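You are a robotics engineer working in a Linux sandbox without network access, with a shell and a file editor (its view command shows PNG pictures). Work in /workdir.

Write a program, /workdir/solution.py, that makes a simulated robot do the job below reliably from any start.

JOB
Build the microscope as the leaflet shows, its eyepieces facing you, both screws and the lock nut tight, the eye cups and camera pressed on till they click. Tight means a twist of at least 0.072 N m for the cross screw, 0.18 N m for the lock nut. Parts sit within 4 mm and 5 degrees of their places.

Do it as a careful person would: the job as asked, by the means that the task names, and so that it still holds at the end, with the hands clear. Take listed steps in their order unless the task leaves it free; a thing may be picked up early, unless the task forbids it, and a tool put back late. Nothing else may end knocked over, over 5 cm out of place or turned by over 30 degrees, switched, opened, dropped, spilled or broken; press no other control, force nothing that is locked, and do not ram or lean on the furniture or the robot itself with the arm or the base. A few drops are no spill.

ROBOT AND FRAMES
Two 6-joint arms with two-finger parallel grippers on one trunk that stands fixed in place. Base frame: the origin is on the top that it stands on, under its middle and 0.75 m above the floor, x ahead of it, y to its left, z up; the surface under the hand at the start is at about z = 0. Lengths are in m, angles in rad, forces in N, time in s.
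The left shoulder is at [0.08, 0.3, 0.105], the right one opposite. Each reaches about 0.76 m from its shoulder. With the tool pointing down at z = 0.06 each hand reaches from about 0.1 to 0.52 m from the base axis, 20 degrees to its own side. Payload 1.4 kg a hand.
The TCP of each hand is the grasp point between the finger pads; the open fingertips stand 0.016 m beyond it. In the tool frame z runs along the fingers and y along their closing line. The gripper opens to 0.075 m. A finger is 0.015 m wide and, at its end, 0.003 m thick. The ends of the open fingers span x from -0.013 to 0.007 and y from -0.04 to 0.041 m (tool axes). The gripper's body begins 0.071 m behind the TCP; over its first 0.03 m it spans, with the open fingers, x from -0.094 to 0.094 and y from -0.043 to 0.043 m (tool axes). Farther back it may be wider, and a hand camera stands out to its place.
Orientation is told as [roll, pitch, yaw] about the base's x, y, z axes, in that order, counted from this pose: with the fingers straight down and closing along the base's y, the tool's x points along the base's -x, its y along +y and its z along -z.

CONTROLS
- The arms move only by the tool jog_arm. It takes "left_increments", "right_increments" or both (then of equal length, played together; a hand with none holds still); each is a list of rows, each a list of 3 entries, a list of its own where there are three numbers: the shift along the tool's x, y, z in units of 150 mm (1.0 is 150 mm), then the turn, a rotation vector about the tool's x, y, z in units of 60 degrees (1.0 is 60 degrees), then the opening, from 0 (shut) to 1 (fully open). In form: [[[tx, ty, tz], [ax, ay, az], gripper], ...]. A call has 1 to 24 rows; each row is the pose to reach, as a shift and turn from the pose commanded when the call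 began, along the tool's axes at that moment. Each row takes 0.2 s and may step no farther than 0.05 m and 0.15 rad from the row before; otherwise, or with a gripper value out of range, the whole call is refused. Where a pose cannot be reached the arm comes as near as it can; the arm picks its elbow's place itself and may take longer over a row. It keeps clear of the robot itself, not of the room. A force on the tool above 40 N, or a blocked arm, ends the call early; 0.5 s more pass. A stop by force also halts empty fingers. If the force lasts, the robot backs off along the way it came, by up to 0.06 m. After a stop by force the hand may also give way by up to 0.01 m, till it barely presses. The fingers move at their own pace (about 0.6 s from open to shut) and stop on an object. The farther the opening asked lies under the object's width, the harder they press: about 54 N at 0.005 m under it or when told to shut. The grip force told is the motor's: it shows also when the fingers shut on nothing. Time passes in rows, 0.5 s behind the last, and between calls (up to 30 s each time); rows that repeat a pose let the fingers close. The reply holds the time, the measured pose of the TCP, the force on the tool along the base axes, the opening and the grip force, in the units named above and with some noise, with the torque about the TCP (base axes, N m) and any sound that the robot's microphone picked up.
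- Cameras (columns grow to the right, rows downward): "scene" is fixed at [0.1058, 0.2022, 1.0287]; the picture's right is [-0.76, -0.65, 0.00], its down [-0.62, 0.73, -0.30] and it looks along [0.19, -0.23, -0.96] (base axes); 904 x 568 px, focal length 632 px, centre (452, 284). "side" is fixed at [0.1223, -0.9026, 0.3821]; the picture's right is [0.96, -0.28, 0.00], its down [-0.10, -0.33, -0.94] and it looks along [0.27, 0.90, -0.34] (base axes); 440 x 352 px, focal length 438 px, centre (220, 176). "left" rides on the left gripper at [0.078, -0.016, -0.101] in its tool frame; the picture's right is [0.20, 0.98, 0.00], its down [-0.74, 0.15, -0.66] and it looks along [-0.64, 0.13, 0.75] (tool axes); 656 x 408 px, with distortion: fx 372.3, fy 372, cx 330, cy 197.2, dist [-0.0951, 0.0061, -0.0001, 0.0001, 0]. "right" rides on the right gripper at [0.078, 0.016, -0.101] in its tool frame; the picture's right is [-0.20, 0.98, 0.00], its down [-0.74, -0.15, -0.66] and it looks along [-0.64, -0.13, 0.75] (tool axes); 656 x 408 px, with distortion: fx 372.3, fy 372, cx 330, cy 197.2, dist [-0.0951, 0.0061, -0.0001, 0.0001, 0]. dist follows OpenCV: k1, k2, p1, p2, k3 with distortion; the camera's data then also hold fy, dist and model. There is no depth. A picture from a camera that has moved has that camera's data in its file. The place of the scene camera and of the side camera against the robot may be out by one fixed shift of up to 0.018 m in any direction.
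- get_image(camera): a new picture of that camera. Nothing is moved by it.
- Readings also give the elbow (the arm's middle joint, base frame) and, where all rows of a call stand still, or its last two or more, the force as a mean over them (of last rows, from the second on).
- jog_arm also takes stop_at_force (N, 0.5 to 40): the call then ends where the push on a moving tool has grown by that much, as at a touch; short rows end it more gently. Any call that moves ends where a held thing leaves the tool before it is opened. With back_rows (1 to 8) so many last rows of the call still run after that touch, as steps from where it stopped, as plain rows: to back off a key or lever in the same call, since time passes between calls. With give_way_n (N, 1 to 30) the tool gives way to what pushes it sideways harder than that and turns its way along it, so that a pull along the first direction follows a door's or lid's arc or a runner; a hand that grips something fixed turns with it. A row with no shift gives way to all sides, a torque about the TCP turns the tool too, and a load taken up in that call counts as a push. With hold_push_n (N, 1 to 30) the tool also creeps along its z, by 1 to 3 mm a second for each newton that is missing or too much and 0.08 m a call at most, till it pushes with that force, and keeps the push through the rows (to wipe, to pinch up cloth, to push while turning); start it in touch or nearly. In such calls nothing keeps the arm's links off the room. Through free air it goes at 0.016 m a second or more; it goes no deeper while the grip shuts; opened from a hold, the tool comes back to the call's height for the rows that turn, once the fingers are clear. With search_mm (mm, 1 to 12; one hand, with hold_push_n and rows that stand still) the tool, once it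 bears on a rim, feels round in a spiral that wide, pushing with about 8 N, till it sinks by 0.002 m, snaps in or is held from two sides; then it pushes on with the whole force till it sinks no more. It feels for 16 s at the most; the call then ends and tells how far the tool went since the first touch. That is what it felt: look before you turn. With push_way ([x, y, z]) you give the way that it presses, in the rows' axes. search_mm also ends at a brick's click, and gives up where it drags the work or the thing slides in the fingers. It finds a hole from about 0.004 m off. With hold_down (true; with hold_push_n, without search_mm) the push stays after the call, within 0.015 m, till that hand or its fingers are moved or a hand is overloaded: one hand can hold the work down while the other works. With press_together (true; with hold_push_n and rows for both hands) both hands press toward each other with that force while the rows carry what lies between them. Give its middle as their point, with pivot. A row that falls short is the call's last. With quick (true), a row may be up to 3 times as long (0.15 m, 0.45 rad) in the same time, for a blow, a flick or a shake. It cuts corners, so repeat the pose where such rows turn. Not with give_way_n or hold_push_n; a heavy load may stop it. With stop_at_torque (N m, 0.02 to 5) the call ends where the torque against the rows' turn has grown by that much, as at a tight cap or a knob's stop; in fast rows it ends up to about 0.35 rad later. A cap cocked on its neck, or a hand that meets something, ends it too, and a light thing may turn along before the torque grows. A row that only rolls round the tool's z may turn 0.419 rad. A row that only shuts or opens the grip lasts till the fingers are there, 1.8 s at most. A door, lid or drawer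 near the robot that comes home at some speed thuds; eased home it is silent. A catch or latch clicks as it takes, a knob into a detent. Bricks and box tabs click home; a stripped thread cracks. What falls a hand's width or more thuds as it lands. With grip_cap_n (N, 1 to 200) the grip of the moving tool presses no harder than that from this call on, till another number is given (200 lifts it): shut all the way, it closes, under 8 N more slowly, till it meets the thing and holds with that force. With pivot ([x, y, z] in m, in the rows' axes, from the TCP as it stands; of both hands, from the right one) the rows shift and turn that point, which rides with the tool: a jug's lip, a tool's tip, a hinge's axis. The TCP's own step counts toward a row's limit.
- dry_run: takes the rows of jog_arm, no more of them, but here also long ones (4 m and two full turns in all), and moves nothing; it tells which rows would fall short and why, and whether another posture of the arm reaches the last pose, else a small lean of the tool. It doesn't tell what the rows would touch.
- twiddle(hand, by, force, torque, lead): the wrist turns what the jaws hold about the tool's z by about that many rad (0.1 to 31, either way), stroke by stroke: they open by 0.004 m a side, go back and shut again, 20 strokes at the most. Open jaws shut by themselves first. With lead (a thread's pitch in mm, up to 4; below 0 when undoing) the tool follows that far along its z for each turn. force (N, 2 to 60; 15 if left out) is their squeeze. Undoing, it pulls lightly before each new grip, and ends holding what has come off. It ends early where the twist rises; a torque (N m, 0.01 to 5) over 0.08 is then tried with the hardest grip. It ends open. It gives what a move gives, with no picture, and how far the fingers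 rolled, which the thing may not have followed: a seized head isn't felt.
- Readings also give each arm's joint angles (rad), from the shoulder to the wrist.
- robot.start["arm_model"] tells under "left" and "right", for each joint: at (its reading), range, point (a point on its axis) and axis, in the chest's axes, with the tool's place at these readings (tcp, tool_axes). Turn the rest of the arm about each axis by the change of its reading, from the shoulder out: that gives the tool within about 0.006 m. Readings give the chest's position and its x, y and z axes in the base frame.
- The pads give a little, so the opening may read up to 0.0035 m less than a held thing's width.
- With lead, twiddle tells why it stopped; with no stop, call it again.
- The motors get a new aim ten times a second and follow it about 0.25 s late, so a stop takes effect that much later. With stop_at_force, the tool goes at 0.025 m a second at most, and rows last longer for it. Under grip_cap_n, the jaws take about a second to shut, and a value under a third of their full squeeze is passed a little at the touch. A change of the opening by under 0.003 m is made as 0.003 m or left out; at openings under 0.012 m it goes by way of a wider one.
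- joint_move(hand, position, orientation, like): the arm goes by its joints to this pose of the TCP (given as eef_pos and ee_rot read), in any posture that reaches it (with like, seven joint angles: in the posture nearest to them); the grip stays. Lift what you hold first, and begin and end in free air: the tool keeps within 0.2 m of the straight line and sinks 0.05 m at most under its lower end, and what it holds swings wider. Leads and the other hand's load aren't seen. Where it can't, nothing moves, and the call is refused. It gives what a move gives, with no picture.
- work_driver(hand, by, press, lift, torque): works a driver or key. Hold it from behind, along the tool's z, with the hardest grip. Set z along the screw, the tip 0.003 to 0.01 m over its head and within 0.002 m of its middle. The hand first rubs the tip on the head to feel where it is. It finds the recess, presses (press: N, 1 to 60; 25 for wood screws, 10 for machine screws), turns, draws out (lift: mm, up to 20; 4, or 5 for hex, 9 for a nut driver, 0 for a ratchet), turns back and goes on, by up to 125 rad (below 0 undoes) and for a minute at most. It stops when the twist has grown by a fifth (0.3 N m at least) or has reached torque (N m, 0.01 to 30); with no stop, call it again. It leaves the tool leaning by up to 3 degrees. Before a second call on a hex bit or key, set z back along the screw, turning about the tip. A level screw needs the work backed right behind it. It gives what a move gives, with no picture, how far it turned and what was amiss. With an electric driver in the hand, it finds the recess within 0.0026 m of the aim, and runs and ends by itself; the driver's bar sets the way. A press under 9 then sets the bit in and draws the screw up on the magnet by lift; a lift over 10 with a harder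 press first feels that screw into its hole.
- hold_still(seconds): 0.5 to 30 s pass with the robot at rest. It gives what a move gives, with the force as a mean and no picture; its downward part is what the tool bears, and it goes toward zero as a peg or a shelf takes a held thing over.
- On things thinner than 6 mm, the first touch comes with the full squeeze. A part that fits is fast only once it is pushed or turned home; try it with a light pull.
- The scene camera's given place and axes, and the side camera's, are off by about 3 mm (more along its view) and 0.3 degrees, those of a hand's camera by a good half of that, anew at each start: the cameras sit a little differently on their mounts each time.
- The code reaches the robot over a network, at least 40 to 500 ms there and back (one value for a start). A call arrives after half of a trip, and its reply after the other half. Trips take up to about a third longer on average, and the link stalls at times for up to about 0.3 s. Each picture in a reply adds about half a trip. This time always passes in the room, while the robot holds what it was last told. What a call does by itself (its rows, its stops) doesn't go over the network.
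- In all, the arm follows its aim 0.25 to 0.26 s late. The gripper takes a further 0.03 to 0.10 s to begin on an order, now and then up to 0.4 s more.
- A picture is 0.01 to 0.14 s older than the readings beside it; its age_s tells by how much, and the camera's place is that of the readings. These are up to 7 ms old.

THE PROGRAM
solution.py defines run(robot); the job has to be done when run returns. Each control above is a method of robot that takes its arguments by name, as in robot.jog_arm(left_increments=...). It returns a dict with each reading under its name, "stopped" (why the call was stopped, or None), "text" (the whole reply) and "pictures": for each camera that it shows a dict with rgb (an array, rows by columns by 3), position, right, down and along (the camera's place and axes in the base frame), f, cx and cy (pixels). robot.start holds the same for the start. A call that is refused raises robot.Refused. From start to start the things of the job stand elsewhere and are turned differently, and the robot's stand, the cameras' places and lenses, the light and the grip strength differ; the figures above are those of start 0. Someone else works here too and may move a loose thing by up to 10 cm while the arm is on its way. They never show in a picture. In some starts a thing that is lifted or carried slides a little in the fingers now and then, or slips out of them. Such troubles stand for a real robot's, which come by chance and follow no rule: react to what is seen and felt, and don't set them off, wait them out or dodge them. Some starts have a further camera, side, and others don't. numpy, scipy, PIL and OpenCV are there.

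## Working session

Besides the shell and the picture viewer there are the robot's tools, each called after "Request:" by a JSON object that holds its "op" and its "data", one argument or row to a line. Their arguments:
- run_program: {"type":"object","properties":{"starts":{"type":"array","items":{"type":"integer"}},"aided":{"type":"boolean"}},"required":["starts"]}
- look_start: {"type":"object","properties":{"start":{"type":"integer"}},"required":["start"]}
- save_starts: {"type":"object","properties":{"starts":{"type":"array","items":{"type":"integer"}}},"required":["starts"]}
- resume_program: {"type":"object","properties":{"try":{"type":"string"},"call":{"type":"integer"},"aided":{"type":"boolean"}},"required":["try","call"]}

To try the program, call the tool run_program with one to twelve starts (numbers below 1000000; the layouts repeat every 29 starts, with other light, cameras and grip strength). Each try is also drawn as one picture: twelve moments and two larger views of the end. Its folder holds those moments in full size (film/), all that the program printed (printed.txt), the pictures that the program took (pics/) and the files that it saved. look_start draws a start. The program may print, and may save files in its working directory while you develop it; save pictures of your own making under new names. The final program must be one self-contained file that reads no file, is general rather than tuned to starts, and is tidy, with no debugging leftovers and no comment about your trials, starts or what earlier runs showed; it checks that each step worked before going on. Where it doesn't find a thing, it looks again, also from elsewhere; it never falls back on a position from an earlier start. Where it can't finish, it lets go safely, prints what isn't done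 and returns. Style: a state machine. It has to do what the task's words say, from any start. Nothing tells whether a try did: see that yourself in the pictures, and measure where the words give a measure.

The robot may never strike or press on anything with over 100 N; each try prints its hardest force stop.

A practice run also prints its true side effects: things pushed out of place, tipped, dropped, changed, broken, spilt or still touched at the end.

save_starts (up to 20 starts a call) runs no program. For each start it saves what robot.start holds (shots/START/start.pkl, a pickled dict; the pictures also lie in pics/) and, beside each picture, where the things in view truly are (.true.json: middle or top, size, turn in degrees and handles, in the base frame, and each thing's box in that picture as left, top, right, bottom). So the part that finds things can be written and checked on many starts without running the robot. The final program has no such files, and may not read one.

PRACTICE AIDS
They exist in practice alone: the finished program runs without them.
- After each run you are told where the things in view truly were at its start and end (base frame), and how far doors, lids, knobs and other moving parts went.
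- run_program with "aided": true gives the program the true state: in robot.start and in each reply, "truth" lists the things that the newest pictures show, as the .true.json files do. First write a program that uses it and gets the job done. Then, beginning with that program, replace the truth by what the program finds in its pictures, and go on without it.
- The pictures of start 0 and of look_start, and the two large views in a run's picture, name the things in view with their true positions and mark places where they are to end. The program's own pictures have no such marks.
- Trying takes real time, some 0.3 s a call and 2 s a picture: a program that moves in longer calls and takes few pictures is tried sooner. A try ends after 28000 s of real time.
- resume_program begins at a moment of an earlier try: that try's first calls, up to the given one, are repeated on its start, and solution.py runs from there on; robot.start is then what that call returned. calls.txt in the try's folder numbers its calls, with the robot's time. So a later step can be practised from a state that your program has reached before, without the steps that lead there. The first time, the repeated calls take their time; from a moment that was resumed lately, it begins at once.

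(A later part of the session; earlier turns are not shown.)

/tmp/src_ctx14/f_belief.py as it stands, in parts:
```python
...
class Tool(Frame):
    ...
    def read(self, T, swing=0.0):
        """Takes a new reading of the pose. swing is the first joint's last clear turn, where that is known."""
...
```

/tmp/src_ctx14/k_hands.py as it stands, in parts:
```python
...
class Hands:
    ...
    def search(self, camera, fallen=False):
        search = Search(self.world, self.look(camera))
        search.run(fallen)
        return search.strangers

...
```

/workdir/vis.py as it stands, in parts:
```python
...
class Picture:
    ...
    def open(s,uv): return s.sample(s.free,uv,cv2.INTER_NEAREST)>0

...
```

```bash
cd /workdir && cat src/h_find.py && cat dev.py
```

```text
from g_world import *
# ---------------------------------------------------------------------------------------------
# Finding things in a picture: patches that aren't table are compared with each kind's looks.

# For each colour, the least and most brightness and paleness of a top, then of a wall.
# Both are reckoned against the table: paleness 0 is its hue, 1 is grey, and more is bluish.
LOOKS = {WHITE: (-0.4, 9, 0.5, 1.6, -1.0, 9, -0.2, 1.6), BLACK: (-9, -0.25, 0.0, 1.75, -9, -0.45, -0.5, 1.75),
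         GREY: (-0.8, 0.25, 0.4, 1.7, -9, 0.0, -0.3, 1.7), STEEL: (-0.8, 9, 0.35, 1.7, -1.1, 9, -0.4, 1.7),
         BLUE: (-9, 9, 1.75, 99, -9, 9, 1.3, 99), LENS: (-9, 9, 1.0, 99, -9, 9, 0.5, 99),
         RED: (-9, 9, -99, 99, -9, 9, -99, 99), YELLOW: (-0.6, 9, -99, 0.5, -9, 9, -99, 0.5),
         PAPER: (-1.5, 9, 0.3, 9, -1.5, 9, 0.3, 9), PINE: (-0.5, 9, -0.9, 0.35, -1.2, 9, -0.9, 0.35)}
AROUND = 2 * WOOD


class Search:
    """What a view shows besides the known things."""

    def __init__(self, world, view):
        self.world, self.view, self.picture = world, view, view.picture
        self.back = inv(view.camera.T)
        self.bodies = [(shape, self.back @ T) for shape, T in ROBOT]
        self.explain()
        self.maps, self.strangers = self.classify(), []

    def explain(self, but=None):
        """Masks out the robot and the known things."""
        self.open = self.picture.free.copy()
        self.others = [(t.shape, self.back @ t.T) for t in self.view.amount if t.known and t is not but] + self.bodies
        for shape, T in self.others:
            for solid in shape.solids:
                self.picture.cover(apply(T, solid.corners), 6 if shape is LEAFLET.shape else 3, self.open)

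    def on_table(self, uv, z=0.0):
        T = inv(self.back)
        rays = self.picture.rays(uv) @ T[:3, :3].T
        return T[:3, 3] + rays * ((z - T[2, 3]) / np.minimum(rays[:, 2:], -1e-3))

    def classify(self):
        """For each colour and side, a map of how much each pixel speaks for it; None with no table in view."""
        g = np.log(self.picture.image + 10)
        light, red, yellow = g.mean(-1), g[..., 0] - g[..., 1], g[..., 1] - g[..., 2]
        uv = np.argwhere(self.open[::4, ::4])[:, ::-1] * 4
        x, y, _ = self.on_table(uv).T
        u, v = uv[(x > -0.03) & (x < 0.6) & (y > -0.7) & (y < 0.6)].T
        warm = (red[v, u] > 0.08) & (red[v, u] < 0.42) & (yellow[v, u] > 0.22) & (yellow[v, u] < 0.55)
        if warm.sum() < 300:
            return None
        u, v = u[warm], v[warm]
        red, yellow = red - np.median(red[v, u]), yellow - np.median(yellow[v, u])
        pale = -(0.18 * red + 0.25 * yellow) / 0.095
        hue = (np.abs(pale) < 0.35) & (red < 0.15)
        share = (hue & (light > np.median(light[v, u]) - 0.7)).astype(np.float32)
        light = light - (cv2.blur(light * share, (101, 101)) + 0.02 * np.median(light[v, u])) / (cv2.blur(share, (101, 101)) + 0.02)
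        self.wood, self.light = hue & (light > -0.6), light
        uv = np.argwhere(cv2.erode((self.wood & self.open)[::2, ::2], np.ones((3, 3), np.uint8)))[:, ::-1] * 2
        x, y, _ = self.on_table(uv).T
        uv = np.vstack([uv[(x > -0.08) & (x < 0.72) & (np.abs(y) < 0.86)], np.c_[u, v][:3]])
        self.top = cv2.fillConvexPoly(np.zeros_like(self.open), cv2.convexHull(uv.astype(np.int32)), 1)
        maps = np.zeros((2 * len(ALBEDO), *light.shape), np.float32)
        maps[AROUND] = np.where(self.wood, 1, -1)
        for colour, limits in LOOKS.items():
            for side, (dark, bright, least, most) in enumerate((limits[:4], limits[4:])):
                fits = (light > dark) & (light < bright) & (pale > least) & (pale < most) & ((red > 0.2) == (colour == RED))
                maps[2 * colour + side] = np.where(fits, np.where(self.wood, 0.3, 1), -1)
        return maps

    def pattern(self, shape, T, count):
        """Points over a body as the camera sees it and on the table round it, with the map for each."""
        uv = self.picture.project(apply(self.back @ T, shape.rows[:, :3]))
        low, high = np.clip([uv.min(0), uv.max(0)], -60, np.array(self.open.shape[::-1]) + 60)
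        step = max(math.sqrt(np.prod(high - low) / count), 1.0)
        rim = math.ceil(2.0 / step) + 1
        us, vs = (np.arange(a - (rim + 1) * step, b + (rim + 2) * step, step) for a, b in zip(low, high))
        uv = grid(us, vs, 0)[:, :2]
        rays = self.picture.rays(uv)
        depth, what = cast([(shape, self.back @ T)], rays)
        inside = (what[:, 0] == 0).reshape(len(vs), len(us)).astype(np.uint8)
        near, far = (cv2.dilate(inside, np.ones((2 * k + 1,) * 2, np.uint8)).ravel() > 0 for k in (rim - 1, rim))
        around, inside = self.on_table(uv[far & ~near]), inside.ravel() > 0
        around = around[around[:, 0] < 0.67]
        points = np.vstack([apply(inv(self.back), rays[inside] * depth[inside, None]), around])
        return points, np.r_[2 * what[inside, 3] + (what[inside, 2] > 0), np.full(len(around), AROUND)].astype(int)

    def likeness(self, shape, T, shifts=np.zeros((1, 3)), count=900):
        """How well the colours in and round a body agree with the picture, under each shift."""
        points, labels = self.pattern(shape, T, count)
        uv = self.picture.project(apply(self.back, points + shifts[:, None]))
        u, v = np.moveaxis(np.clip(np.round(uv).astype(int), 0, np.array(self.open.shape[::-1]) - 1), -1, 0)
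        votes, least = self.maps[labels, v, u] * self.open[v, u], 0.3 if shape is LEAFLET.shape else 0.75
        inner, outer = (votes[:, part].sum(1) / np.maximum(self.open[v, u][:, part].sum(1), least * part.sum() + 1)
                        for part in (labels != AROUND, labels == AROUND))
        return 0.6 * inner + 0.4 * outer

    def islands(self):
        """Numbers the connected areas that aren't table."""
        return cv2.connectedComponents(cv2.morphologyEx((~self.wood).astype(np.uint8), cv2.MORPH_CLOSE, np.ones((3, 3), np.uint8)))[1]

    def outline(self, shape, T, margin=0):
        mask = np.ones_like(self.open)
        for solid in shape.solids:
            self.picture.cover(apply(self.back @ T, solid.corners), margin, mask)
        return mask == 0

    def match(self, kind, T):
        """A screw resembles a piece of many a larger thing, so it has to fill an island of its own."""
        likeness = self.likeness(kind.shape, T)[0]
        if kind is not SCREW:
            return likeness
        own = self.outline(kind.shape, T)
        island = np.isin(self.islands, np.setdiff1d(self.islands[own], [0]))
        overlap = (own & island).sum() / max((own | island).sum(), 1)
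        return min(0.15 + (likeness + overlap) / 2, 3.5 * (overlap - 0.25))

    def guess(self, kind, middle, reach, rests, yaws):
        """The pose near a point at which the colours agree best, and how well."""
        steps = np.linspace(-reach, reach, 11)
        shifts, best = grid(steps, steps, 0.0), (-1.0, None)
        for rest in rests:
            lying = rest[2, 2] < 0.9
            for yaw in yaws or np.arange(0, 360 // (1 if lying else kind.folds or 360), 15):
                T = rz(yaw * DEG) @ rest
                T = shift(*(middle - apply(T, kind.shape.centre))[:2], 0) @ T
                scores = self.likeness(kind.shape, T, shifts, 150)
                best = max(best, (scores.max(), pose(shifts[scores.argmax()]) @ T), key=lambda b: b[0])
        return best

    def patches(self):
        """The middle, width and mean votes of each patch that is neither table nor known, the largest first."""
        strange = cv2.morphologyEx((self.open & ~self.wood).astype(np.uint8), cv2.MORPH_CLOSE, np.ones((3, 3), np.uint8))
        found = []
        for neck in (1, 5, 11):
            mask = cv2.morphologyEx(strange & self.top, cv2.MORPH_OPEN, cv2.getStructuringElement(cv2.MORPH_ELLIPSE, (neck, neck)))
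            count, labels, stats, middles = cv2.connectedComponentsWithStats(mask)
            for k in sorted(range(1, count), key=lambda k: -stats[k, 4]):
                x, y, w, h, area = stats[k]
                place = self.on_table(middles[k][None])[0]
                scale = apply(self.back, place)[2] / self.picture.f[0]
                own = labels[y:y + h, x:x + w] == k
                if (area > 5 * neck ** 2 and 0 < scale < 3 * MM and self.world.may_hold(place)
                        and self.open[y:y + h, x:x + w][own].mean() > 0.7):
                    found.append((middles[k], math.sqrt(area), scale, (self.maps[:, y:y + h, x:x + w][:, own] > 0).mean(1)))
        return found

    def confirm(self, kind, T, metres, degrees):
        """Fits a guess to the edges. Gives its worth and pose."""
        if not (kind.folds or T[2, 2] < 0.9):
            degrees = 0.1
        A = adjoint(inv(T) @ self.view.camera.T)
        prior = on_table(T, metres, degrees) + A @ self.view.camera.doubt() @ A.T
        fit = Fit(self.picture, [(kind.shape, self.back @ T)] + self.others, prior)
        if fit.amount < 5 or fit.solve().quality < SEEN:
            return 0.0, T
        T = inv(self.back) @ fit.T
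        return fit.quality + self.match(kind, T), T

    def best_turn(self, kind, T, worth):
        """The best of a pose and of those turned from it that may be taken for it."""
        turns = [(180,), (-20, 20, 70, 90, 110)][kind.folds == 2] if kind.folds or T[2, 2] < 0.9 else ()
        for angles in ((-25, 0, 25, 155, 180, 205), (-12, 12, 168, 180, 192)) if kind is SCREW else (turns,):
            others = [self.confirm(kind, about(apply(T, kind.shape.centre), rz(angle * DEG)) @ T, 2 * MM, 6) for angle in angles]
            worth, T = max([(worth, T)] + others, key=lambda option: option[0])
        return worth, T

    def adopt(self, thing, T, worth):
        """Takes a thing to be at rest at about T, and lets this view place it."""
        rest = min(thing.kind.rests, key=lambda rest: norm(rest[2] - T[2]))
        level = turn_onto(T[:3, :3] @ rest[2, :3], UP) @ pose(R=T[:3, :3])
        middle = apply(T, thing.shape.centre)
        eye = self.view.camera.T[:3, 3]
        height = apply(rest, thing.shape.centre)[2]
        middle = eye + (middle - eye) * (height - eye[2]) / (middle[2] - eye[2])
        thing.put(pose(middle) @ level @ pose(-thing.shape.centre), 0.03, 20)
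        camera = self.view.camera
        error = twist(inv(inv(camera.T) @ thing.T) @ self.back @ T)
        thing.measure(camera, error, loosely(thing.shape, 0.004 * norm(middle - eye), 2))
        self.world.observe(self.view, thing)
        thing.grain, thing.worth = self.grain(thing), worth
        self.explain()

    def grain(self, thing):
        return norm(apply(self.back @ thing.T, thing.shape.centre)) / self.picture.f[0]

    def review(self, thing):
        """Checks that a loose thing is what it was taken for, and that it lies the right way round."""
        self.explain(thing)
        uv = self.picture.project(apply(self.back @ thing.T, thing.kind.skin))
        if self.open[self.outline(thing.shape, thing.T, 3)].mean() > (0.99 if thing.kind is SCREW else 0.7):
            worth = self.view.quality[thing] + self.match(thing.kind, thing.T)
            best, T = self.best_turn(thing.kind, thing.T, worth + 0.05)
            note("   review", thing.kind.name, worth, best)
            if best < SURE and self.has_rival(uv.mean(0), best) or best < (1.2 if thing.kind is SCREW else 1.1):
                self.world.doubt_in(thing)
            elif best > worth + 0.05:
                self.adopt(thing, T, best)
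            thing.grain, thing.worth = min(thing.grain, self.grain(thing)), max(thing.worth, worth)
        self.explain()

    def has_rival(self, middle, worth):
        """Whether the patch at a place in the picture is taken for one of the missing things, which matches it better."""
        patches = [patch for patch in self.patches() if norm(patch[0] - middle) < 0.7 * patch[1]]
        return any(self.identify(*patch, False, worth + 0.15) for patch in patches[:1])

    def run(self, fallen=False):
        """Looks for the things that aren't known. With fallen, also for such as lie on their sides."""
        if self.maps is None:
            return
        for thing in list(self.view.quality):
            unsure = self.view.lacks(thing) or fallen and thing.worth < SURE
            if thing.loose and self.grain(thing) < (2 if unsure else 0.7) * thing.grain:
                self.review(thing)
        for thing in self.world.things[-2:]:
            if not thing.known:
                guesses = [self.guess(LEAFLET, (0.6, y, 0), 0.06, LEAFLET.rests, (-8, 0, 8)) for y in np.arange(-0.6, 0.7, 0.12)]
                score, T = max(guesses, key=lambda g: g[0])
                worth, T = self.confirm(LEAFLET, T, 8 * MM, 3) if score > 0.5 else (0, T)
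                note("   leaflet", score, worth, T[:2, 3], yaw_of(T) / DEG)
                if worth < 1.2:
                    break
                self.adopt(thing, T, worth)
        tried, patches = [], self.patches()
        while patches:
            middle, width, scale, votes = patches.pop(0)
            if all(norm(np.r_[middle, 2 * width] - other) > 0.25 * width for other in tried):
                tried.append(np.r_[middle, 2 * width])
                if self.identify(middle, width, scale, votes, fallen):
                    patches = self.patches()
        self.strangers = [self.on_table(middle[None])[0] for middle, width, scale, _ in self.patches() if 5 * MM < width * scale < 0.1]
        self.chart()

    def identify(self, middle, width, scale, votes, fallen, least=0.0):
        """Tells whether a patch is one of the things that aren't known."""
        wanted, size, guesses = {t.kind: t for t in self.world.things[:-2] if not t.known}, width * scale, []
        for kind in wanted:
            if (kind.sizes[0] < size < kind.sizes[1] and kind.shape.radius > 10 * scale
                    and votes[kind.colours].max() > 0.25):
                rests = kind.rests if fallen else kind.rests[:1]
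                place = self.on_table(middle[None], apply(rests[0], kind.shape.centre)[2] if kind is not COLUMN else 0.03)[0]
                reach = 0.4 * kind.shape.radius + 2 * MM
                guesses.append((*self.guess(kind, place, reach, rests, None), kind, reach))
        if BLOCK in wanted and size < 8 * MM and scale < 1.5 * MM and votes[2 * BLACK] > 0.25:
            x, y, _ = self.on_table(middle[None], BLOCK.shape.high[2])[0]
            poses = [shift(x, y, 0) @ rz(a * DEG) @ mm(18, 0, 0) for a in range(0, 360, 6)]
            T = min(poses, key=lambda T: self.picture.sample(self.picture.image, self.picture.project(apply(self.back @ T, [(0.018, 0, 0.011)]))).sum())
            guesses.append((1.0, T, BLOCK, 4 * MM))
        found = [(*self.confirm(kind, T, reach / 8 + MM, 6), kind)
                 for score, T, kind, reach in sorted(guesses, key=lambda g: -g[0])[:3] if score > 0.35]
        worth, T, kind = max(found, key=lambda f: f[0], default=(0, None, None))
        found and note("   patch", middle.round(), size * 1000, scale * 1000, *["%s %.2f" % (f[2].name, f[0]) for f in found])
        if worth > (0.5 if kind is SCREW else 1.0):
            worth, T = self.best_turn(kind, T, worth)
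        taken = worth > 1.0 and worth > max(self.world.worth_needed(kind, T), least)
        if taken:
            self.adopt(wanted[kind], T, worth)
        return taken

    def chart(self):
        table = self.world.table
        seen = apply(self.back, table.points)
        uv = self.picture.project(seen)
        near = (seen[:, 2] > 0.05) & (np.hypot(seen[:, 0], seen[:, 1]) < 1.3 * seen[:, 2])
        light = cv2.GaussianBlur(self.light, (0, 0), 1.3)
        edges = np.hypot(cv2.Sobel(light, -1, 1, 0), cv2.Sobel(light, -1, 0, 1)) > 0.3
        marred = cv2.dilate(cv2.erode(self.open, np.ones((5, 5), np.uint8)) & (edges | ~self.wood), np.ones((5, 5), np.uint8))
        masks = (self.open & self.wood, self.open & ~self.wood, marred)
        table.mark(*(near & (self.picture.sample(mask, uv, cv2.INTER_NEAREST) > 0) for mask in masks), self.world.known())
# dev harness: call counting, checkpoints, overlays, truth
import sys,os,pickle,json,time,io
sys.path[:0]=['/workdir','/workdir/src']
import importlib
MODS=sorted(f[:-3] for f in os.listdir('/workdir/src') if f.endswith('.py'))
top=importlib.import_module(MODS[-1]); globals().update({k:v for k,v in vars(top).items() if not k.startswith('__')})
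import dv
from t6 import KN,truth_pose,things_of,LEAF,desc
import resource
def fmt(x):
    if isinstance(x,np.ndarray):
        if x.shape==(6,): return '[%s|%s]'%(' '.join('%.1f'%(v*1e3) for v in x[:3]),' '.join('%.1f'%(v/DEG) for v in x[3:]))
        return '['+' '.join('%.3g'%v for v in x.ravel())+']'
    return '%.4g'%x if isinstance(x,float) else str(x)
class Rob:
    def __init__(s,robot): s.r,s.n,s.start,s.Refused,s.t,s.truth=robot,0,robot.start,robot.Refused,0,None; s.log=open('log.txt','w')
    def __getattr__(s,k):
        def f(**kw):
            s.n+=1; r=getattr(s.r,k)(**kw); s.t=r.get('time_s',s.t)
            if 'truth' in r: s.truth=things_of(r['truth'])
            ex=[l for l in r.get('text','').split('\n') if not l.startswith(('time_s','left_','right_','chest','stops so far')) and 'joints allow' not in l and (k!='get_image' or 'heard' in l or 'snap' in l)]
            if ex: s.note('   !',' / '.join(ex)[:400])
            return r
        return f
    def note(s,*a): print(s.n,*map(fmt,a),file=s.log,flush=True)
R=[None]
def _note(*a): R[0].note(*a) if R[0] else print(*map(fmt,a))
for m in MODS:
    if hasattr(sys.modules[m],'note'): sys.modules[m].note=_note; sys.modules[m].desc=desc
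note=_note
NAMED={}
for k,v in list(globals().items()):
    if isinstance(v,Kind):
        NAMED[k]=v; NAMED[k+'.s']=v.shape
        for i,g in enumerate(v.grips): NAMED[f'{k}.g{i}']=g
for i,st in enumerate(STEPS): NAMED[f'st{i}']=st
IDS={id(v):k for k,v in NAMED.items()}
class Pk(pickle.Pickler):
    def persistent_id(s,o): return 'robot' if isinstance(o,Rob) else 'blanks' if type(o) is dict and isinstance(o.get('right'),Picture) else IDS.get(id(o))
class Up(pickle.Unpickler):
    def persistent_load(s,k): return R[0] if k=='robot' else World.blanks if k=='blanks' else NAMED[k]
World.blanks={h:Picture(pickle.load(open('/workdir/shots/1/start.pkl','rb'))['pictures'][h]) for h in HANDS}
def save(obj,tag):
    os.makedirs('ck',exist_ok=True); Pk(open(f'ck/{R[0].n}.pkl','wb')).dump(obj); note('== checkpoint',tag,'t=%.0f cpu=%.0f'%(R[0].t,time.process_time()))
def restore(path):
    if R[0] is not None: R[0].n=int(os.path.basename(path)[:-4])
    return Up(open(path,'rb')).load()
import zlib
_view,_follow=World.view,World.follow
def view(w,data,name):
    if R[0] is not None:
        f=io.BytesIO(); d=dict(data); d['rgb']=cv2.imencode('.png',np.asarray(d['rgb']))[1]; Pk(f).dump((w,d,name)); os.makedirs('o',exist_ok=True)
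        open(f'o/{R[0].n or name}.z','wb').write(zlib.compress(f.getvalue(),1))
    return _view(w,data,name)
def brief(v): return ' '.join(f'{t.kind.name.split()[-1][:5]}:{v.amount[t]:.0f}/{q:.2f}' for t,q in v.quality.items())
def follow(w,v,*a,**k):
    _follow(w,v,*a,**k)
    if R[0] is not None: note('  look',brief(v))
    return v
World.view,World.follow=view,follow
def rundir(r):
    import glob; r=str(r); return glob.glob(f'/workdir/runs/{int(r.split("_")[0]):03d}_start{r.split("_")[1] if "_" in r else "*"}')[0]
def replay(r,n):
    while str(n).isdigit() and int(n)>0 and not os.path.exists(f'{rundir(r)}/o/{n}.z'): n=int(n)-1
    w,d,name=Up(io.BytesIO(zlib.decompress(open(f'{rundir(r)}/o/{n}.z','rb').read()))).load(); d['rgb']=cv2.imdecode(d['rgb'],1)
    return w,d,name
def start(robot):
    R[0]=Rob(robot); return R[0]
def from_truth(w,truth):
    for t in truth:
        k=KN.get(t['name'])
        if k is None: continue
        T=truth_pose(t,k)
        if any(x.kind is k and norm(apply(x.T,k.shape.centre)-apply(T,k.shape.centre))<0.012 for x in w.known()): continue
        x=next((x for x in w.things if x.kind is k and not x.known),None)
        if x: x.put(T,1.5*MM,1.5 if k.folds or k is SCREW else .1)
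import o_job,traceback
o_job.desc=desc
UPTO=[99]
def _ck(job):
    job.trouble=job.__dict__.get('trouble')
    save(job,'%s next=%s'%(job.step and job.step.name,job.state and job.state.__name__))
    if len(job.built)-1>=UPTO[0] or R[0].n>3000: job.state=None
o_job.checkpoint=_ck
def go(robot,resume=None,upto=99,fix=None):
    rob=start(robot); UPTO[0]=upto
    try:
        job=restore(f'/workdir/runs/{resume[0]}/ck/{resume[1]}.pkl') if resume else Job(rob)
        if fix: job=fix(job,rob) or job
        job.run()
    except Exception: note(traceback.format_exc())
Lost.__reduce__=lambda s:(Lost,(s.thing,))
Arm.holding=0.0
World.clicked=False
Thing.rise=UP*HOVER
Thing.play=np.zeros((6,6))
Tool.slack=0.0
World.refused=[]
World.rng=np.random.default_rng(0)
if os.getcwd()=='/workdir' and os.path.exists('v/a.png'): os.remove('v/a.png')
class RR: Refused=KeyError
World.thudded=False
Grip.squared=None
Grip.pull=None
```

```bash
cd /workdir && cat src/l_fit.py && grep -h "grip eye cup" runs/068*/log.txt | head -8 && ls runs/068_start18 && head -c 600 runs/068_start18/calls.txt
```

```text
from k_hands import *
# ---------------------------------------------------------------------------------------------
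# Fitting a held part into or over its seat.


class Fitting:
    ASIDE = np.array([(0, 0), (0, 0), (0.9, 0), (-0.9, 0), (0, 0.9), (0, -0.9), (0, 0)]) * MM

    def __init__(self, hands, step, carrier, stance):
        self.hands, self.world, self.step, self.carrier, self.stance = hands, hands.world, step, carrier, stance
        self.arm = hands.arms[stance.hand]
        self.thing, self.view = self.arm.held, None
        self.seat = step.seat @ min(step.kind.turns, key=lambda turn: norm(carrier.T @ step.seat @ turn - stance.T))

    @property
    def axis(self):
        return (self.carrier.T @ self.seat)[:3, 2]

    def goal(self, height, aside=(0, 0)):
        return self.carrier.T @ self.seat @ shift(*aside, height) @ ry(self.step.tilt) @ inv(self.thing.local)

    def offset(self):
        return twist(inv(self.carrier.T @ self.seat) @ self.thing.T)

    def look(self):
        """Near its seat, a part's shadow may be taken for it."""
        self.view = self.hands.look_at_load(self.arm, True)

    def slipped(self):
        slip = twist(self.thing.local @ self.stance.grip.T)
        return norm(slip[:3]) > (3 * MM if self.stance.grip.squash else 7 * MM) or abs(slip[4]) > 12 * DEG

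    def look_in_touch(self):
        """The wrist bends under a load, and the part may slide in the fingers."""
        tool = self.arm.tool
        tool.loosen(40 * tool.wobble())
        self.thing.loosen(loosely(self.thing.shape, 0.4 * MM, 0.7))
        self.carrier.loosen(self.carrier.play / 2)
        self.look()
        tool.loosen(40 * tool.wobble())

    def is_below(self, height):
        """Whether the part is seen to be in line with its seat and lower than a height."""
        self.look_in_touch()
        offset = self.offset()
        note("seen", offset - [0, 0, self.step.depth, 0, 0, 0], self.arm.force, height * 1000)
        strayed = self.carrier.spins and (self.view.lacks(self.carrier, 0.35) or offset[2] < -4 * MM)
        return offset[2] < height and norm(offset[:2]) < 4 * MM and not strayed

    def insert(self):
        arm, step = self.arm, self.step
        self.world.clicked = self.world.thudded = False
        arm.travel(arm.joints_for(self.goal(step.depth + HOVER)))
        view = self.hands.look_at_load(arm)
        note("load", self.thing.kind.name, view.quality.get(self.thing, 0.0), twist(self.thing.local @ self.stance.grip.T))
        if not view.lacks(self.thing, 0.3) and not self.slipped():
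            arm.settle(self.goal(step.depth + HOVER), 2 * MM, self.thing.local[:3, 3], self.axis)
            if step.tilt:
                return self.dip()
            free = arm.force
            for attempt, aside in enumerate(self.ASIDE):
                self.hover(aside)
                if (arm.force - free) @ self.axis > 11:
                    break
                if self.enter(attempt) and self.slide():
                    return
                self.back_off(9 * MM)
                if self.slipped():
                    break
            self.back_off(HOVER)
        if self.slipped():
            raise Trouble("the %s has slid in the fingers" % step.name)
        self.world.refused.append((arm.hand, arm.tool.q))
        raise Trouble("the %s does not go in" % step.name)

    def back_off(self, height):
        self.arm.glide([pose(self.axis * max(self.step.depth + height - self.offset()[2], height / 2)) @ self.arm.tool.T], 4 * MM)
        self.look_in_touch()

    def hover(self, aside):
        arm, depth = self.arm, self.step.depth
        arm.glide([self.goal(depth + 5 * MM, aside)], 4 * MM)
        for k in range(3):
            self.look()
            if k and norm(self.offset()[:2] - aside) < 0.45 * MM:
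                break
            arm.settle(self.goal(depth + 2.7 * MM, aside), 0.3 * MM, self.thing.local[:3, 3], self.axis)
        note("hover", self.offset(), np.sqrt(np.diag(self.thing.doubt(self.carrier))), arm.force)

    def dip(self):
        """Dips the low edge of a flat part into its seat and pushes it against the seat's wall, which centres it."""
        self.hover(np.array([-2.5, 0]) * MM)
        self.arm.keep_aim(self.arm.tool.T)
        self.arm.glide([self.goal(self.step.depth + z * MM, (x * MM, 0)) for x, z in ((-2.5, -0.3), (0, -1.3), (3, -2.5))], 1 * MM)
        self.look_in_touch()
        note("dipped", self.offset(), self.arm.force)

    def enter(self, attempt):
        """Brings the part's end into the seat. A part that stops on the rim is moved round on it, unless the seat would spin."""
        arm, step = self.arm, self.step
        way = min(step.depth - step.short, 5 * MM)
        arm.keep_aim(arm.tool.T)
        arm.glide([pose(self.axis * (step.depth - way - 2 * MM - self.offset()[2])) @ arm.tool.T], 1.5 * MM)
        note("probe", self.offset() - [0, 0, step.depth, 0, 0, 0], arm.force)
        height = step.depth - 0.55 * way
        if self.is_below(height):
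            return True
        if self.carrier.spins and self.axis[2] < 0.9 or self.stance.grip.squash:
            return False
        self.wiggle(2 * MM)
        if self.is_below(height):
            return True
        if self.stance.grip.T[2, 3] < 45 * MM and step.depth > 10.5 * MM or attempt > 4:
            self.feel_round(3)
            return self.is_below(height)
        return False

    def wiggle(self, radius):
        """Moves the part round in small circles under the light push that it has."""
        arm, (x, y) = self.arm, (self.carrier.T @ self.seat)[:3, :2].T
        turns = [(radius * min(k / 6, 1, (19 - k) / 2), k * math.pi / 4) for k in range(1, 20)]
        arm.play([pose(r * (x * math.cos(a) + y * math.sin(a))) @ arm.aim for r, a in turns])
        note("wiggled")

    def feel_round(self, millimetres):
        arm = self.arm
        arm.play([arm.aim] * 2, hold_push_n=6, push_way=(arm.aim[:3, :3].T @ -self.axis).tolist(), search_mm=millimetres)
        arm.aim = arm.told

    def slide(self):
        """Takes the part the rest of the way, and tells whether it got there. A long seat guides the part by itself."""
        arm, step = self.arm, self.step
        while self.offset()[2] > step.short + 0.018:
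            height = self.offset()[2]
            arm.glide([pose(-self.axis * min(0.03, height - step.short - 0.008)) @ arm.tool.T], 6 * MM)
            self.look_in_touch()
            note("slid", self.offset(), arm.force)
            if self.offset()[2] > height - 5 * MM:
                return height < min(0.045, step.depth - 0.02)
        if step.depth > 0.03:
            arm.glide([pose(-self.axis * (self.offset()[2] + 2 * MM)) @ arm.tool.T], 3 * MM)
            self.look_in_touch()
            return True
        if self.offset()[2] > step.short + 8 * MM:
            arm.glide([self.goal(step.short + 5 * MM)], 3 * MM)
            if not self.is_below(step.short + 9 * MM):
                return False
        arm.glide([self.goal(step.short - 2 * MM)], 3 * MM)
        return self.is_below(step.short + (2.5 if not step.clicks else 3.4 if self.axis[2] < 0.9 else 5) * MM)

    def straighten(self):
        """Turns a part that is in its seat to the right heading."""
        for _ in range(3):
            place = apply(self.thing.T, (0, 0, 0))
            self.arm.glide([about(place, nudge(np.r_[0, 0, 0, -self.axis * self.offset()[5]])) @ self.arm.tool.T], 2 * MM)
            self.arm.keep_aim(self.arm.tool.T)
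            self.look_in_touch()
            note("straightened", self.offset(), self.arm.force)
            if abs(self.offset()[5]) < 1 * DEG:
                break

    def let_go(self):
        """A part that spins would be turned by a wrist that springs back, so the hand first eases off."""
        arm, step = self.arm, self.step
        if step.spins:
            arm.glide([pose(self.axis * 0.5 * MM) @ arm.tool.T])
        self.hands.release(arm, self.stance, self.carrier)
        step.place(self.thing, self.carrier)
        self.hands.withdraw(arm, self.stance)


class Pressing:
    """Presses a part that sits on the head home with the fingertips."""

    OPENING, FORCES = 26 * MM, (5, 9, 13, 17, 21, 25, 29)

    def __init__(self, hands, step, thing):
        self.hands, self.step, self.thing, self.astray = hands, step, thing, False
        stances = Planner(hands.world, thing).in_place()
        if not stances:
            raise Stuck("no hand has room to press the %s" % step.name)
        stance = min(stances, key=lambda s: s.cost + 10 * max(0.05 - self.room(s), 0) + 2 * abs((s.T @ s.grip.T)[:3, 2] @ thing.parent.T[:3, 0]))
        note("pressing", desc(stance), self.room(stance))
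        self.arm = hands.use(stance.hand)
        thing.relabel(stance.T)
        corners = apply(stance.grip.T, TIP_CORNERS)
        tip = np.average(corners, 0, np.exp(-corners[:, 2] / MM))
        self.touch = pose(UP * thing.shape.high[2] - tip) @ stance.grip.T

    def room(self, stance):
        """How far the command stays from the joints' limits in a firm push."""
        tool = self.hands.world.tools[stance.hand]
        q = tool.rough_joints(stance.T @ shift(0, 0, 0.015) @ stance.grip.T)
        return -1.0 if q is None else joint_room(q + tool.leading(q, FINGERTIP, -24 * stance.T[:3, 2]))

    def goal(self, height):
        return self.thing.T @ shift(0, 0, height) @ self.touch

    def look(self):
        tool, head = self.arm.tool, self.thing.parent
        tool.loosen(40 * tool.wobble())
        head.loosen(head.play / 2)
        self.astray = self.hands.look(self.arm.hand).lacks(self.thing, 0.3)

    def run(self):
        """The fingertips creep ahead under the push, so each new try starts farther back."""
        arm, creep = self.arm, np.zeros(3)
        arm.travel(arm.joints_for(self.goal(HOVER + 8 * MM)), self.OPENING)
        for _ in range(3):
            aside = -creep * min(1, 11 * MM / (norm(creep) + 1e-9))
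            for height, tolerance in ((12 * MM, 1.5 * MM), (4 * MM, 0.7 * MM)):
                self.hands.look(arm.hand)
                arm.glide([pose(aside) @ self.goal(height)], 5 * MM)
                arm.settle(pose(aside) @ self.goal(height), tolerance, FINGERTIP, self.thing.T[:3, 2])
            creep = self.push(aside) - aside
            if self.hands.world.clicked or self.astray or norm(creep) < 6 * MM:
                break
        arm.glide([self.goal(HOVER + 8 * MM)])

    def push(self, aside):
        """Pushes harder and harder till the click is heard, and tells where on the part the fingertips were then.

        The push aims at the head's axis, or the head would spin."""
        arm, world = self.arm, self.hands.world
        start, axis, place = pose(aside) @ self.goal(-1 * MM), self.thing.T[:3, 2], self.thing.T[:3, 3]
        inward = unit((self.thing.parent.T[:3, 3] - apply(start, FINGERTIP)) * (1, 1, 0))
        way, against, pushes = inward * norm(axis[:2]) - UP * axis[2], np.zeros(3), []
        for force in self.FORCES:
            pushes += [arm.command(pose(against) @ start, way * (force - less)) for less in (4, 2, 0)]
            going = arm.play(pushes[-3:] + pushes[-1:] * 2)
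            self.look()
            drift, spot = self.thing.T[:3, 3] - place, apply(arm.tool.T - self.goal(0), FINGERTIP)
            drift, spot = (v - axis * (axis @ v) for v in (drift, spot))
            against -= 0.7 * drift
            note("pressed", force, self.step.offset(self.thing), drift * 1000, spot * 1000, arm.force)
            if world.clicked or self.astray or not going or max(norm(drift), norm(spot)) > 10 * MM:
                break
        arm.play(pushes[::-2] + [arm.command(pose(axis * height) @ start) for height in (0, 4 * MM, 10 * MM, 15 * MM)])
        return spot
1319 grip eye cup 0.0297 [0.0 -0.2 0.2|-0.5 -0.1 -0.0]
1368 grip eye cup 0.0315 [0.5 -0.2 0.4|0.1 0.0 -0.4]
432 grip eye cup 0.0317 [0.7 -0.7 0.5|-0.0 -0.0 -0.3]
1426 grip eye cup 0.0298 [-0.1 -0.5 1.2|-0.2 -0.3 0.2]
1779 grip eye cup 0.0313 [0.5 0.0 1.0|-0.2 -0.2 0.1]
1406 grip eye cup 0.03 [-0.4 -0.1 -0.4|0.2 -0.4 -0.2]
1487 grip eye cup 0.0308 [-0.9 0.5 1.0|0.4 -0.1 -0.3]
1443 grip eye cup 0.0304 [-0.5 -0.7 1.1|-0.2 0.0 -0.4]
calls.txt
ck
film
film.png
log.txt
o
pics
printed.txt
solution.py
1 11.8 s jog_arm
2 15.1 s jog_arm
3 17.3 s jog_arm
4 20.7 s jog_arm
5 20.8 s get_image
6 26.1 s jog_arm
7 26.9 s jog_arm
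8 27.0 s get_image
9 31.5 s jog_arm
10 31.6 s get_image
11 37.0 s jog_arm
12 37.8 s jog_arm
13 42.4 s jog_arm
14 46.0 s jog_arm
15 46.0 s get_image
16 52.0 s jog_arm
17 55.6 s jog_arm
18 59.8 s jog_arm
19 59.9 s get_image
20 63.0 s jog_arm
21 63.1 s get_image
22 67.2 s jog_arm
23 67.2 s get_image
24 69.5 s jog_arm
25 69.6 s get_image
26 72.8 s jog_arm
27 72.9 s get_image
28 78.1 s jog_arm
29 82.5 s jog_arm
30 82.6 s get_image
31 83.9 s jog_arm
32 84.0 s get_image
33 84.9 s j
```

```bash
cd /workdir && grep -h "!" runs/0[56]*/log.txt | sed 's/^[0-9]* *//' | sed 's/[-0-9.]\+/N/g' | cut -c1-150 | sort | uniq -c | sort -rn | head -20; echo; awk '$1>=1365 && $1<=1385' runs/068_start18/log.txt | cut -c1-200 | head -30
```

```text
   1265 ! left hand out of reach, approached as far as the arm can: row N (row N: the arm would meet the other arm; short by N m and N rad)
    284 ! stopped in row N (left hand): the torque grew by the amount asked; the commanded pose is now the measured one
    203 ! stopped in row N (right hand): the torque grew by the amount asked; the commanded pose is now the measured one
    127 ! stopped in row N (left hand): the held thing left the tool; the commanded pose is now the measured one
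     70 ! stopped in row N (right hand): the held thing left the tool; the commanded pose is now the measured one
     68 ! heard: snap
     39 ! the right tool went since the first touch: [N, N, N]
     38 ! right hand out of reach, approached as far as the arm can: row N (row N: the arm would meet the robot's body; short by N m and N rad)
     18 ! stopped in row N (right hand): the force on the tool passed its limit at N N (the readings are from after the stop); the commanded pose is now the m
     16 ! the right tool went since the first touch: [N, N, N] / stopped in row N (right hand): it sank and bears again, or is held from two sides; the comman
     14 ! stopped in row N (left hand): the force on the tool passed its limit at N N (the readings are from after the stop); the commanded pose is now the me
     13 ! right hand out of reach, approached as far as the arm can: row N (row N: joint N at its end (N is at the shoulder); short by N m and N rad)
      8 ! left hand out of reach, approached as far as the arm can: row N (row N: the arm would meet the robot's body; short by N m and N rad)
      7 ! heard: thud
      3 ! stopped in row N (right hand): the force on the tool changed by as much as was asked; the commanded pose now lies on the row's line, as far along as
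      2 ! heard: thud, thud
      1 ! the left tool went since the first touch: [N, N, N]
      1 ! the left forearm leant on something, up to N N
      1 ! right hand out of reach, approached as far as the arm can: row N (row N: the arm can't take that pose from this posture; short by N m and N rad)
      1 ! left hand out of reach, approached as far as the arm can: row N (row N: the arm would meet the other arm; short by N m and N rad) / stopped in row N

1365   look base:46/0.97 cup:110/0.85 block:103/0.88 head:91/0.78 lamp:74/0.93 eyepi:75/0.90 eyepi:63/0.79 barre:49/0.73 arm:36/0.66
1365 straightened [-0.8 -0.3 -0.1|0.1 -0.2 0.5] [0.4 -3 1.1]
1371   look head:241/0.67 barre:141/0.84 arm:122/0.76 base:41/0.94 eyepi:93/0.81 lamp:84/0.90 eyepi:80/0.81 tube:40/0.87 block:28/0.86 nut:25/0.95
1371 result 0.6687 240.9 [-1.2 -0.8 -0.1|0.1 -0.2 0.9] [0.4 0.4 0.3|0.2 0.3 0.3]
1371 == checkpoint right eyepiece next=plan t=2071 cpu=117
1371 == checkpoint right eyepiece next=fetch t=2071 cpu=117
1371 errand right eyepiece eyepiece True r c0.5 l10 w28 h45^ z40 r c1.3 l10 w28 h0 z40 b0.6 [0.32 -0.435]
1371 == checkpoint right eyepiece next=take t=2071 cpu=117
1374   look base:96/0.90 eyepi:117/0.87 block:85/0.94 disc:28/0.43 tube:22/0.46 cup:7/0.99 camer:6/0.86
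1377   look base:91/0.87 eyepi:109/0.85 block:88/0.94 disc:23/0.33
1381    held up [0.987 -0.754 1.72]
1383 grip eyepiece 0.0266 [1.1 1.2 -0.2|-0.1 0.4 0.0]
1384 == checkpoint right eyepiece next=fit t=2088 cpu=118
```

```bash
cd /workdir && for f in runs/05[5-9]*/log.txt runs/06*/log.txt; do n=$(grep -c "held thing left" $f); [ $n -gt 0 ] && echo $f $n; done; echo; grep -n -B4 -A3 "held thing left" runs/068_start18/log.txt | cut -c1-170 | tail -30;  grep -c "would meet the other arm" runs/0[56]*/log.txt | grep -v ":0"
```

```text
runs/055_start2/log.txt 79
runs/055_start23/log.txt 22
runs/055_start3/log.txt 2
runs/055_start4/log.txt 41
runs/055_start7/log.txt 9
runs/057_start1/log.txt 2
runs/057_start2/log.txt 2
runs/057_start23/log.txt 1
runs/057_start4/log.txt 2
runs/065_start10/log.txt 3
runs/065_start12/log.txt 2
runs/065_start29/log.txt 8
runs/065_start48/log.txt 2
runs/066_start14/log.txt 2
runs/066_start15/log.txt 3
runs/066_start19/log.txt 4
runs/066_start24/log.txt 1
runs/066_start45/log.txt 2
runs/066_start51/log.txt 1
runs/068_start11/log.txt 1
runs/068_start27/log.txt 5
runs/068_start28/log.txt 1
runs/068_start43/log.txt 1
runs/068_start46/log.txt 1
runs/068_start6/log.txt 1
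runs/068_start8/log.txt 6
runs/068_start9/log.txt 1

runs/057_start4/log.txt:4
runs/062_start9/log.txt:20
runs/065_start29/log.txt:1261
runs/066_start14/log.txt:1
```

```bash
cd /workdir && for f in runs/065*/log.txt runs/066*/log.txt runs/068*/log.txt; do awk -v f=$(basename $(dirname $f)) '/== checkpoint/{ck=$0; sub(/ t=.*/,"",ck); sub(/.*checkpoint/,"",ck)} /held thing left/{print f, $1, ck}' $f; done | awk '{k=$1" "$3" "$4" "$5; c[k]++; if(!(k in first)){first[k]=$2; o[n++]=k}} END{for(i=0;i<n;i++) print o[i], first[o[i]], "x" c[o[i]]}'; grep -n "TROUBLE" runs/068_start18/log.txt | head -12 | cut -c1-120
```

```text
065_start10 left screw next=fit 226 x1
065_start10 left eye cup 1346 x1
065_start10 right eye cup 1430 x1
065_start12 column next=take  138 x1
065_start12 right eye cup 1068 x1
065_start29 left screw next=turn 1035 x8
065_start48 ring lamp next=fit 794 x1
065_start48 right eye cup 1246 x1
066_start14 left eye cup 1121 x1
066_start14 right eye cup 1205 x1
066_start15 column next=take  141 x1
066_start15 right screw next=turn 681 x2
066_start19 left screw next=turn 412 x1
066_start19 right screw next=turn 738 x1
066_start19 left eye cup 1167 x1
066_start19 right eye cup 1236 x1
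066_start24 left screw next=turn 430 x1
066_start45 left eye cup 1208 x1
066_start45 right eye cup 1354 x1
066_start51 left eye cup 1070 x1
068_start11 left eye cup 1319 x1
068_start27 right screw next=turn 577 x4
068_start27 left eye cup 1443 x1
068_start28 left eye cup 1120 x1
068_start43 right eye cup 1222 x1
068_start46 column next=take  215 x1
068_start6 right eye cup 1125 x1
068_start8 left screw next=turn 349 x4
068_start8 left eye cup 1131 x1
068_start8 right eye cup 1230 x1
068_start9 left eye cup 1079 x1
229:170 TROUBLE the column has moved
267:221 TROUBLE the hand does not come to the screw
926:1338 TROUBLE the right arm does not reach
985:1430 TROUBLE the left eye cup does not go in
998:1442 TROUBLE the eye cup is not in its place
1353:2153 TROUBLE no eye cup is found
1628:2834 TROUBLE no eye cup is found
```

```bash
cd /workdir && cat > t86.py <<'E'
import glob,re,sys
for f in sorted(glob.glob('runs/0[56]*/log.txt')):
    L=open(f).read().split('\n')
    for i,l in enumerate(L):
        if ' grip eye cup' in l:
            nxt=[x for x in L[i+1:i+40] if re.search(r' load | put |TROUBLE|snap|left the tool|straightened',x)][:3]
            print(f[5:-8],l.split()[0],l.split()[4],' | '.join(re.sub(r'\[.*','',x.split(' ',1)[1].strip())[:38] for x in nxt))
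E
python3 t86.py | cut -c1-150
```

```text
050_start1 1133 0.0297 ! heard: snap | TROUBLE the left eye cup does not clic
051_start1 1170 0.03 ! heard: snap | ! stopped in row 1 (right hand): the h
051_start1 1210 0.0302 TROUBLE the right eye cup is not home
052_start1 1164 0.0297 ! heard: snap
052_start1 1205 0.03 ! heard: snap
053_start1 1140 0.0297 load eye cup 0.4907  | ! heard: snap
053_start1 1180 0.0314 load eye cup 0.7045  | ! heard: snap
055_start7 51 0.0313 load eye cup 0.5726  | put eye cup  | TROUBLE the base is not in its place
057_start1 1159 0.03 load eye cup 0.4475  | ! heard: snap
057_start1 1208 0.03 load eye cup 0.5855  | straightened 
057_start2 1291 0.0314 load eye cup 0.6443  | straightened 
057_start2 1506 0.0314 load eye cup 0.8076 
065_start10 1346 0.0304 load eye cup 0.6184  | straightened  | straightened 
065_start10 1430 0.0304 load eye cup 0.596  | ! heard: snap
065_start12 138 0.0313 load eye cup  | put eye cup  | load column 
065_start12 1004 0.0312 load eye cup 0.564  | ! heard: snap | straightened 
065_start12 1068 0.0313 load eye cup 0.7838  | ! heard: snap
065_start45 1133 0.0304 load eye cup 0.7027 
065_start45 1244 0.0296 load eye cup 0.6079  | TROUBLE the right arm does not reach | TROUBLE there is no place to put the e
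065_start48 1180 0.0295 load eye cup 0.631  | ! heard: snap | straightened 
065_start48 1246 0.0305 load eye cup 0.6743  | ! heard: snap | straightened 
065_start51 137 0.0299 load eye cup  | put eye cup  | load column 
066_start14 1121 0.03 load eye cup 0.5852  | straightened  | ! heard: snap
066_start14 1205 0.0305 load eye cup 0.6817  | TROUBLE the right arm does not reach | ! heard: snap
066_start15 141 0.0302 load eye cup  | put eye cup  | straightened 
066_start15 1231 0.0302 load eye cup 0.4394  | ! heard: snap
066_start15 1284 0.0305 load eye cup 0.5293  | ! heard: snap
066_start19 1167 0.0295 load eye cup 0.6673  | TROUBLE the binocular head is not in i | ! heard: snap
066_start19 1236 0.0312 load eye cup 0.6927  | ! heard: snap
066_start24 1239 0.0299 load eye cup 0.6372  | straightened 
066_start24 1339 0.0298 load eye cup 0.6332 
066_start29 1301 0.0305 load eye cup 0.5905  | straightened 
066_start29 1398 0.0297 load eye cup 0.5823  | ! heard: snap
066_start34 1143 0.0299 load eye cup 0.4303  | ! heard: snap | load eye cup 0.8011 
066_start34 1186 0.0313 load eye cup 0.8011  | ! heard: snap
066_start45 1208 0.0296 load eye cup 0.6688  | straightened 
066_start45 1354 0.0312 load eye cup 0.7646  | ! heard: snap
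066_start51 170 0.0299 load eye cup  | put eye cup  | load column 
066_start51 1070 0.0298 load eye cup 0.5317 
066_start51 1169 0.0275 TROUBLE the eye cup is not in its plac | load eye cup 0.6596  | ! heard: snap
066_start51 1179 0.0301 load eye cup 0.6596  | ! heard: snap
068_start11 1319 0.0297 load eye cup 0.5261  | ! heard: snap
068_start11 1368 0.0315 load eye cup 0.7316  | ! heard: snap | load camera tube 0.7565 
068_start18 432 0.0317 load eye cup  | put eye cup  | load screw 
068_start18 1426 0.0298 load eye cup 0.09265  | TROUBLE the left eye cup does not go i | load eye cup 
068_start18 1779 0.0313 load eye cup 0.6038  | ! heard: snap
068_start26 1406 0.03 load eye cup 0.5798  | straightened 
068_start26 1487 0.0308 load eye cup 0.6724  | ! heard: snap | TROUBLE the camera tube is not in its 
068_start27 1443 0.0304 load eye cup 0.4846  | ! heard: snap
068_start27 1489 0.0298 load eye cup 0.09215  | TROUBLE the right eye cup does not go  | load eye cup 
068_start27 1515 0.0317 load eye cup 0.8186  | ! heard: snap | load camera tube 0.7852 
068_start28 1120 0.0306 load eye cup 0.5798  | ! heard: snap
068_start28 1200 0.0314 load eye cup 0.5868  | ! heard: snap | load camera tube 0.761 
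068_start43 1159 0.0296 load eye cup 0.6255  | straightened  | ! heard: snap
068_start43 1222 0.0312 load eye cup 0.7054  | ! heard: snap
068_start46 215 0.0302 load eye cup  | put eye cup  | load camera 
068_start46 1314 0.03 load eye cup 0.6287  | ! heard: snap | TROUBLE there is no way to get at the 
068_start6 1084 0.0304 load eye cup 0.6308  | ! heard: snap | ! stopped in row 1 (right hand): the h
068_start6 1125 0.0312 load eye cup 0.6565  | ! heard: snap | load camera tube 0.7285 
068_start8 1131 0.0307 load eye cup 0.6055 
068_start8 1230 0.0314 load eye cup 0.7427 
068_start9 1079 0.0298 load eye cup 0.5477  | ! heard: snap | straightened 
068_start9 1139 0.031 load eye cup 0.7763  | ! heard: snap | load camera tube 0.7414 
```

```bash
cd /workdir && awk '$1>=1416 && $1<=1431' runs/068_start18/log.txt | cut -c1-190; echo; awk '$1>=1479 && $1<=1516' runs/068_start27/log.txt | cut -c1-190 | grep -v "checkpoint\|patch" | head -32
```

```text
1417 == checkpoint right eyepiece next=check t=2123 cpu=120
1418   look head:210/0.59 base:55/0.90 barre:154/0.87 lamp:151/0.87 cup:97/0.86 arm:95/0.72 eyepi:90/0.90 space:17/0.81 nut:12/0.81 eyepi:7/0.84
1418 result 0.8983 90.41 [0.5 0.1 -0.1|0.2 -0.5 0.0] [0.6 0.5 0.6|0.8 0.8 0.1]
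1418 == checkpoint right eyepiece next=accept t=2123 cpu=120
1418 == checkpoint left eye cup next=plan t=2123 cpu=120
1418 == checkpoint left eye cup next=fetch t=2123 cpu=120
1418 errand left eye cup eye cup True r c0.5 l10 w34 h-165^ z19 r c1.2 l10 w34 h1 z19 b0.5 [0.279 -0.382]
1418 == checkpoint left eye cup next=take t=2123 cpu=121
1421   look base:183/0.78 cup:184/0.86 clip:79/0.89 disc:74/0.33 space:63/0.92 lamp:25/0.92 colum:22/0.91 clip:14/0.90
1423   look base:152/0.79 cup:179/0.87 clip:86/0.88 disc:57/0.36 space:45/0.92 colum:23/0.86
1426 grip eye cup 0.0298 [-0.1 -0.5 1.2|-0.2 -0.3 0.2]
1427 == checkpoint left eye cup next=fit t=2138 cpu=121
1430   look base:68/0.95 head:145/0.47 cup:123/0.09 lamp:64/0.92 barre:56/0.86 eyepi:52/0.82 eyepi:34/0.92 arm:22/0.73 nut:6/0.86
1430   sought eye cup 0.09265 0.3782 [0.0 0.0 0.0|0.0 0.0 0.0]
1430 load eye cup 0.09265 [0.0 0.0 -1.2|0.0 0.3 -0.0]
1430 TROUBLE the left eye cup does not go in
1430 == checkpoint left eye cup next=recover t=2147 cpu=122

1481   look head:216/0.65 cup:181/0.80 eyepi:89/0.85 eyepi:39/0.76
1481 result 0.7983 180.6 [-0.4 -0.3 1.7|0.1 -0.0 0.0] [0.3 0.2 0.4|0.4 0.4 0.2]
1481 errand right eye cup eye cup True r c0.7 l10 w34 h-75^ z19 r c1.1 l10 w34 h10^ z19 b0.4 [0.291 -0.295]
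1484   look base:138/0.75 cup:185/0.82 disc:107/0.38 clip:42/0.73 lamp:30/0.93 clip:20/0.97
1486   look base:140/0.75 cup:177/0.82 disc:82/0.35 clip:25/0.70
1489 grip eye cup 0.0298 [-0.5 0.3 0.5|0.1 0.3 -0.3]
1494   look base:160/0.77 lamp:186/0.90 head:135/0.51 cup:125/0.09 barre:119/0.82 block:91/0.87 arm:62/0.76 eyepi:52/0.82 tube:50/0.91 cup:54/0.64 camer:51/0.86 disc:34/0.44 nut:12/0.66 eyep
1494   sought eye cup 0.09215 0.3632 [0.0 0.0 0.0|0.0 0.0 0.0]
1494 load eye cup 0.09215 [0.5 -0.0 -0.5|-0.0 -0.2 0.0]
1494 TROUBLE the right eye cup does not go in
1497   look base:164/0.80 cup:125/0.03 disc:105/0.74 clip:46/0.87 space:35/0.69 clip:23/0.67 colum:22/0.90 screw:6/0.89
1497   sought eye cup 0.02894 0.07946 [0.0 0.0 0.0|0.0 0.0 0.0]
1497 load eye cup [-0.0 0.0 0.0|-0.0 -0.0 -0.0]
1498 put eye cup [-0.8 -0.7 -0.7|0.0 0.3 -0.4]
1502   look base:177/0.78 cup:184/0.02 disc:101/0.65 clip:67/0.83 lamp:64/0.88 colum:33/0.72 space:28/0.73 clip:18/0.86
1502 errand right eye cup eye cup True r c0.6 l10 w34 h-135^ z19 r c1.1 l10 w34 h9 z19 b0.5 [0.292 -0.296]
1504   look base:181/0.80 cup:184/0.01 disc:102/0.63 lamp:51/0.74 colum:39/0.78 clip:39/0.50 space:29/0.40 clip:26/0.67
1506   look base:165/0.78 cup:145/0.02 clip:83/0.90 disc:82/0.29
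1506 TROUBLE the eye cup is not in its place
1508   look base:64/0.85
1508 errand right eye cup eye cup True r c0.7 l10 w34 h-75^ z19 r c1.1 l10 w34 h9 z19 b0.5 [0.292 -0.296]
1510   look base:142/0.74 cup:184/0.84 disc:108/0.36 clip:38/0.78 lamp:30/0.97 clip:20/0.97
1512   look base:141/0.76 cup:179/0.79 disc:80/0.39 clip:23/0.72
1515 grip eye cup 0.0317 [0.8 0.1 0.7|-0.2 0.1 -0.2]
```

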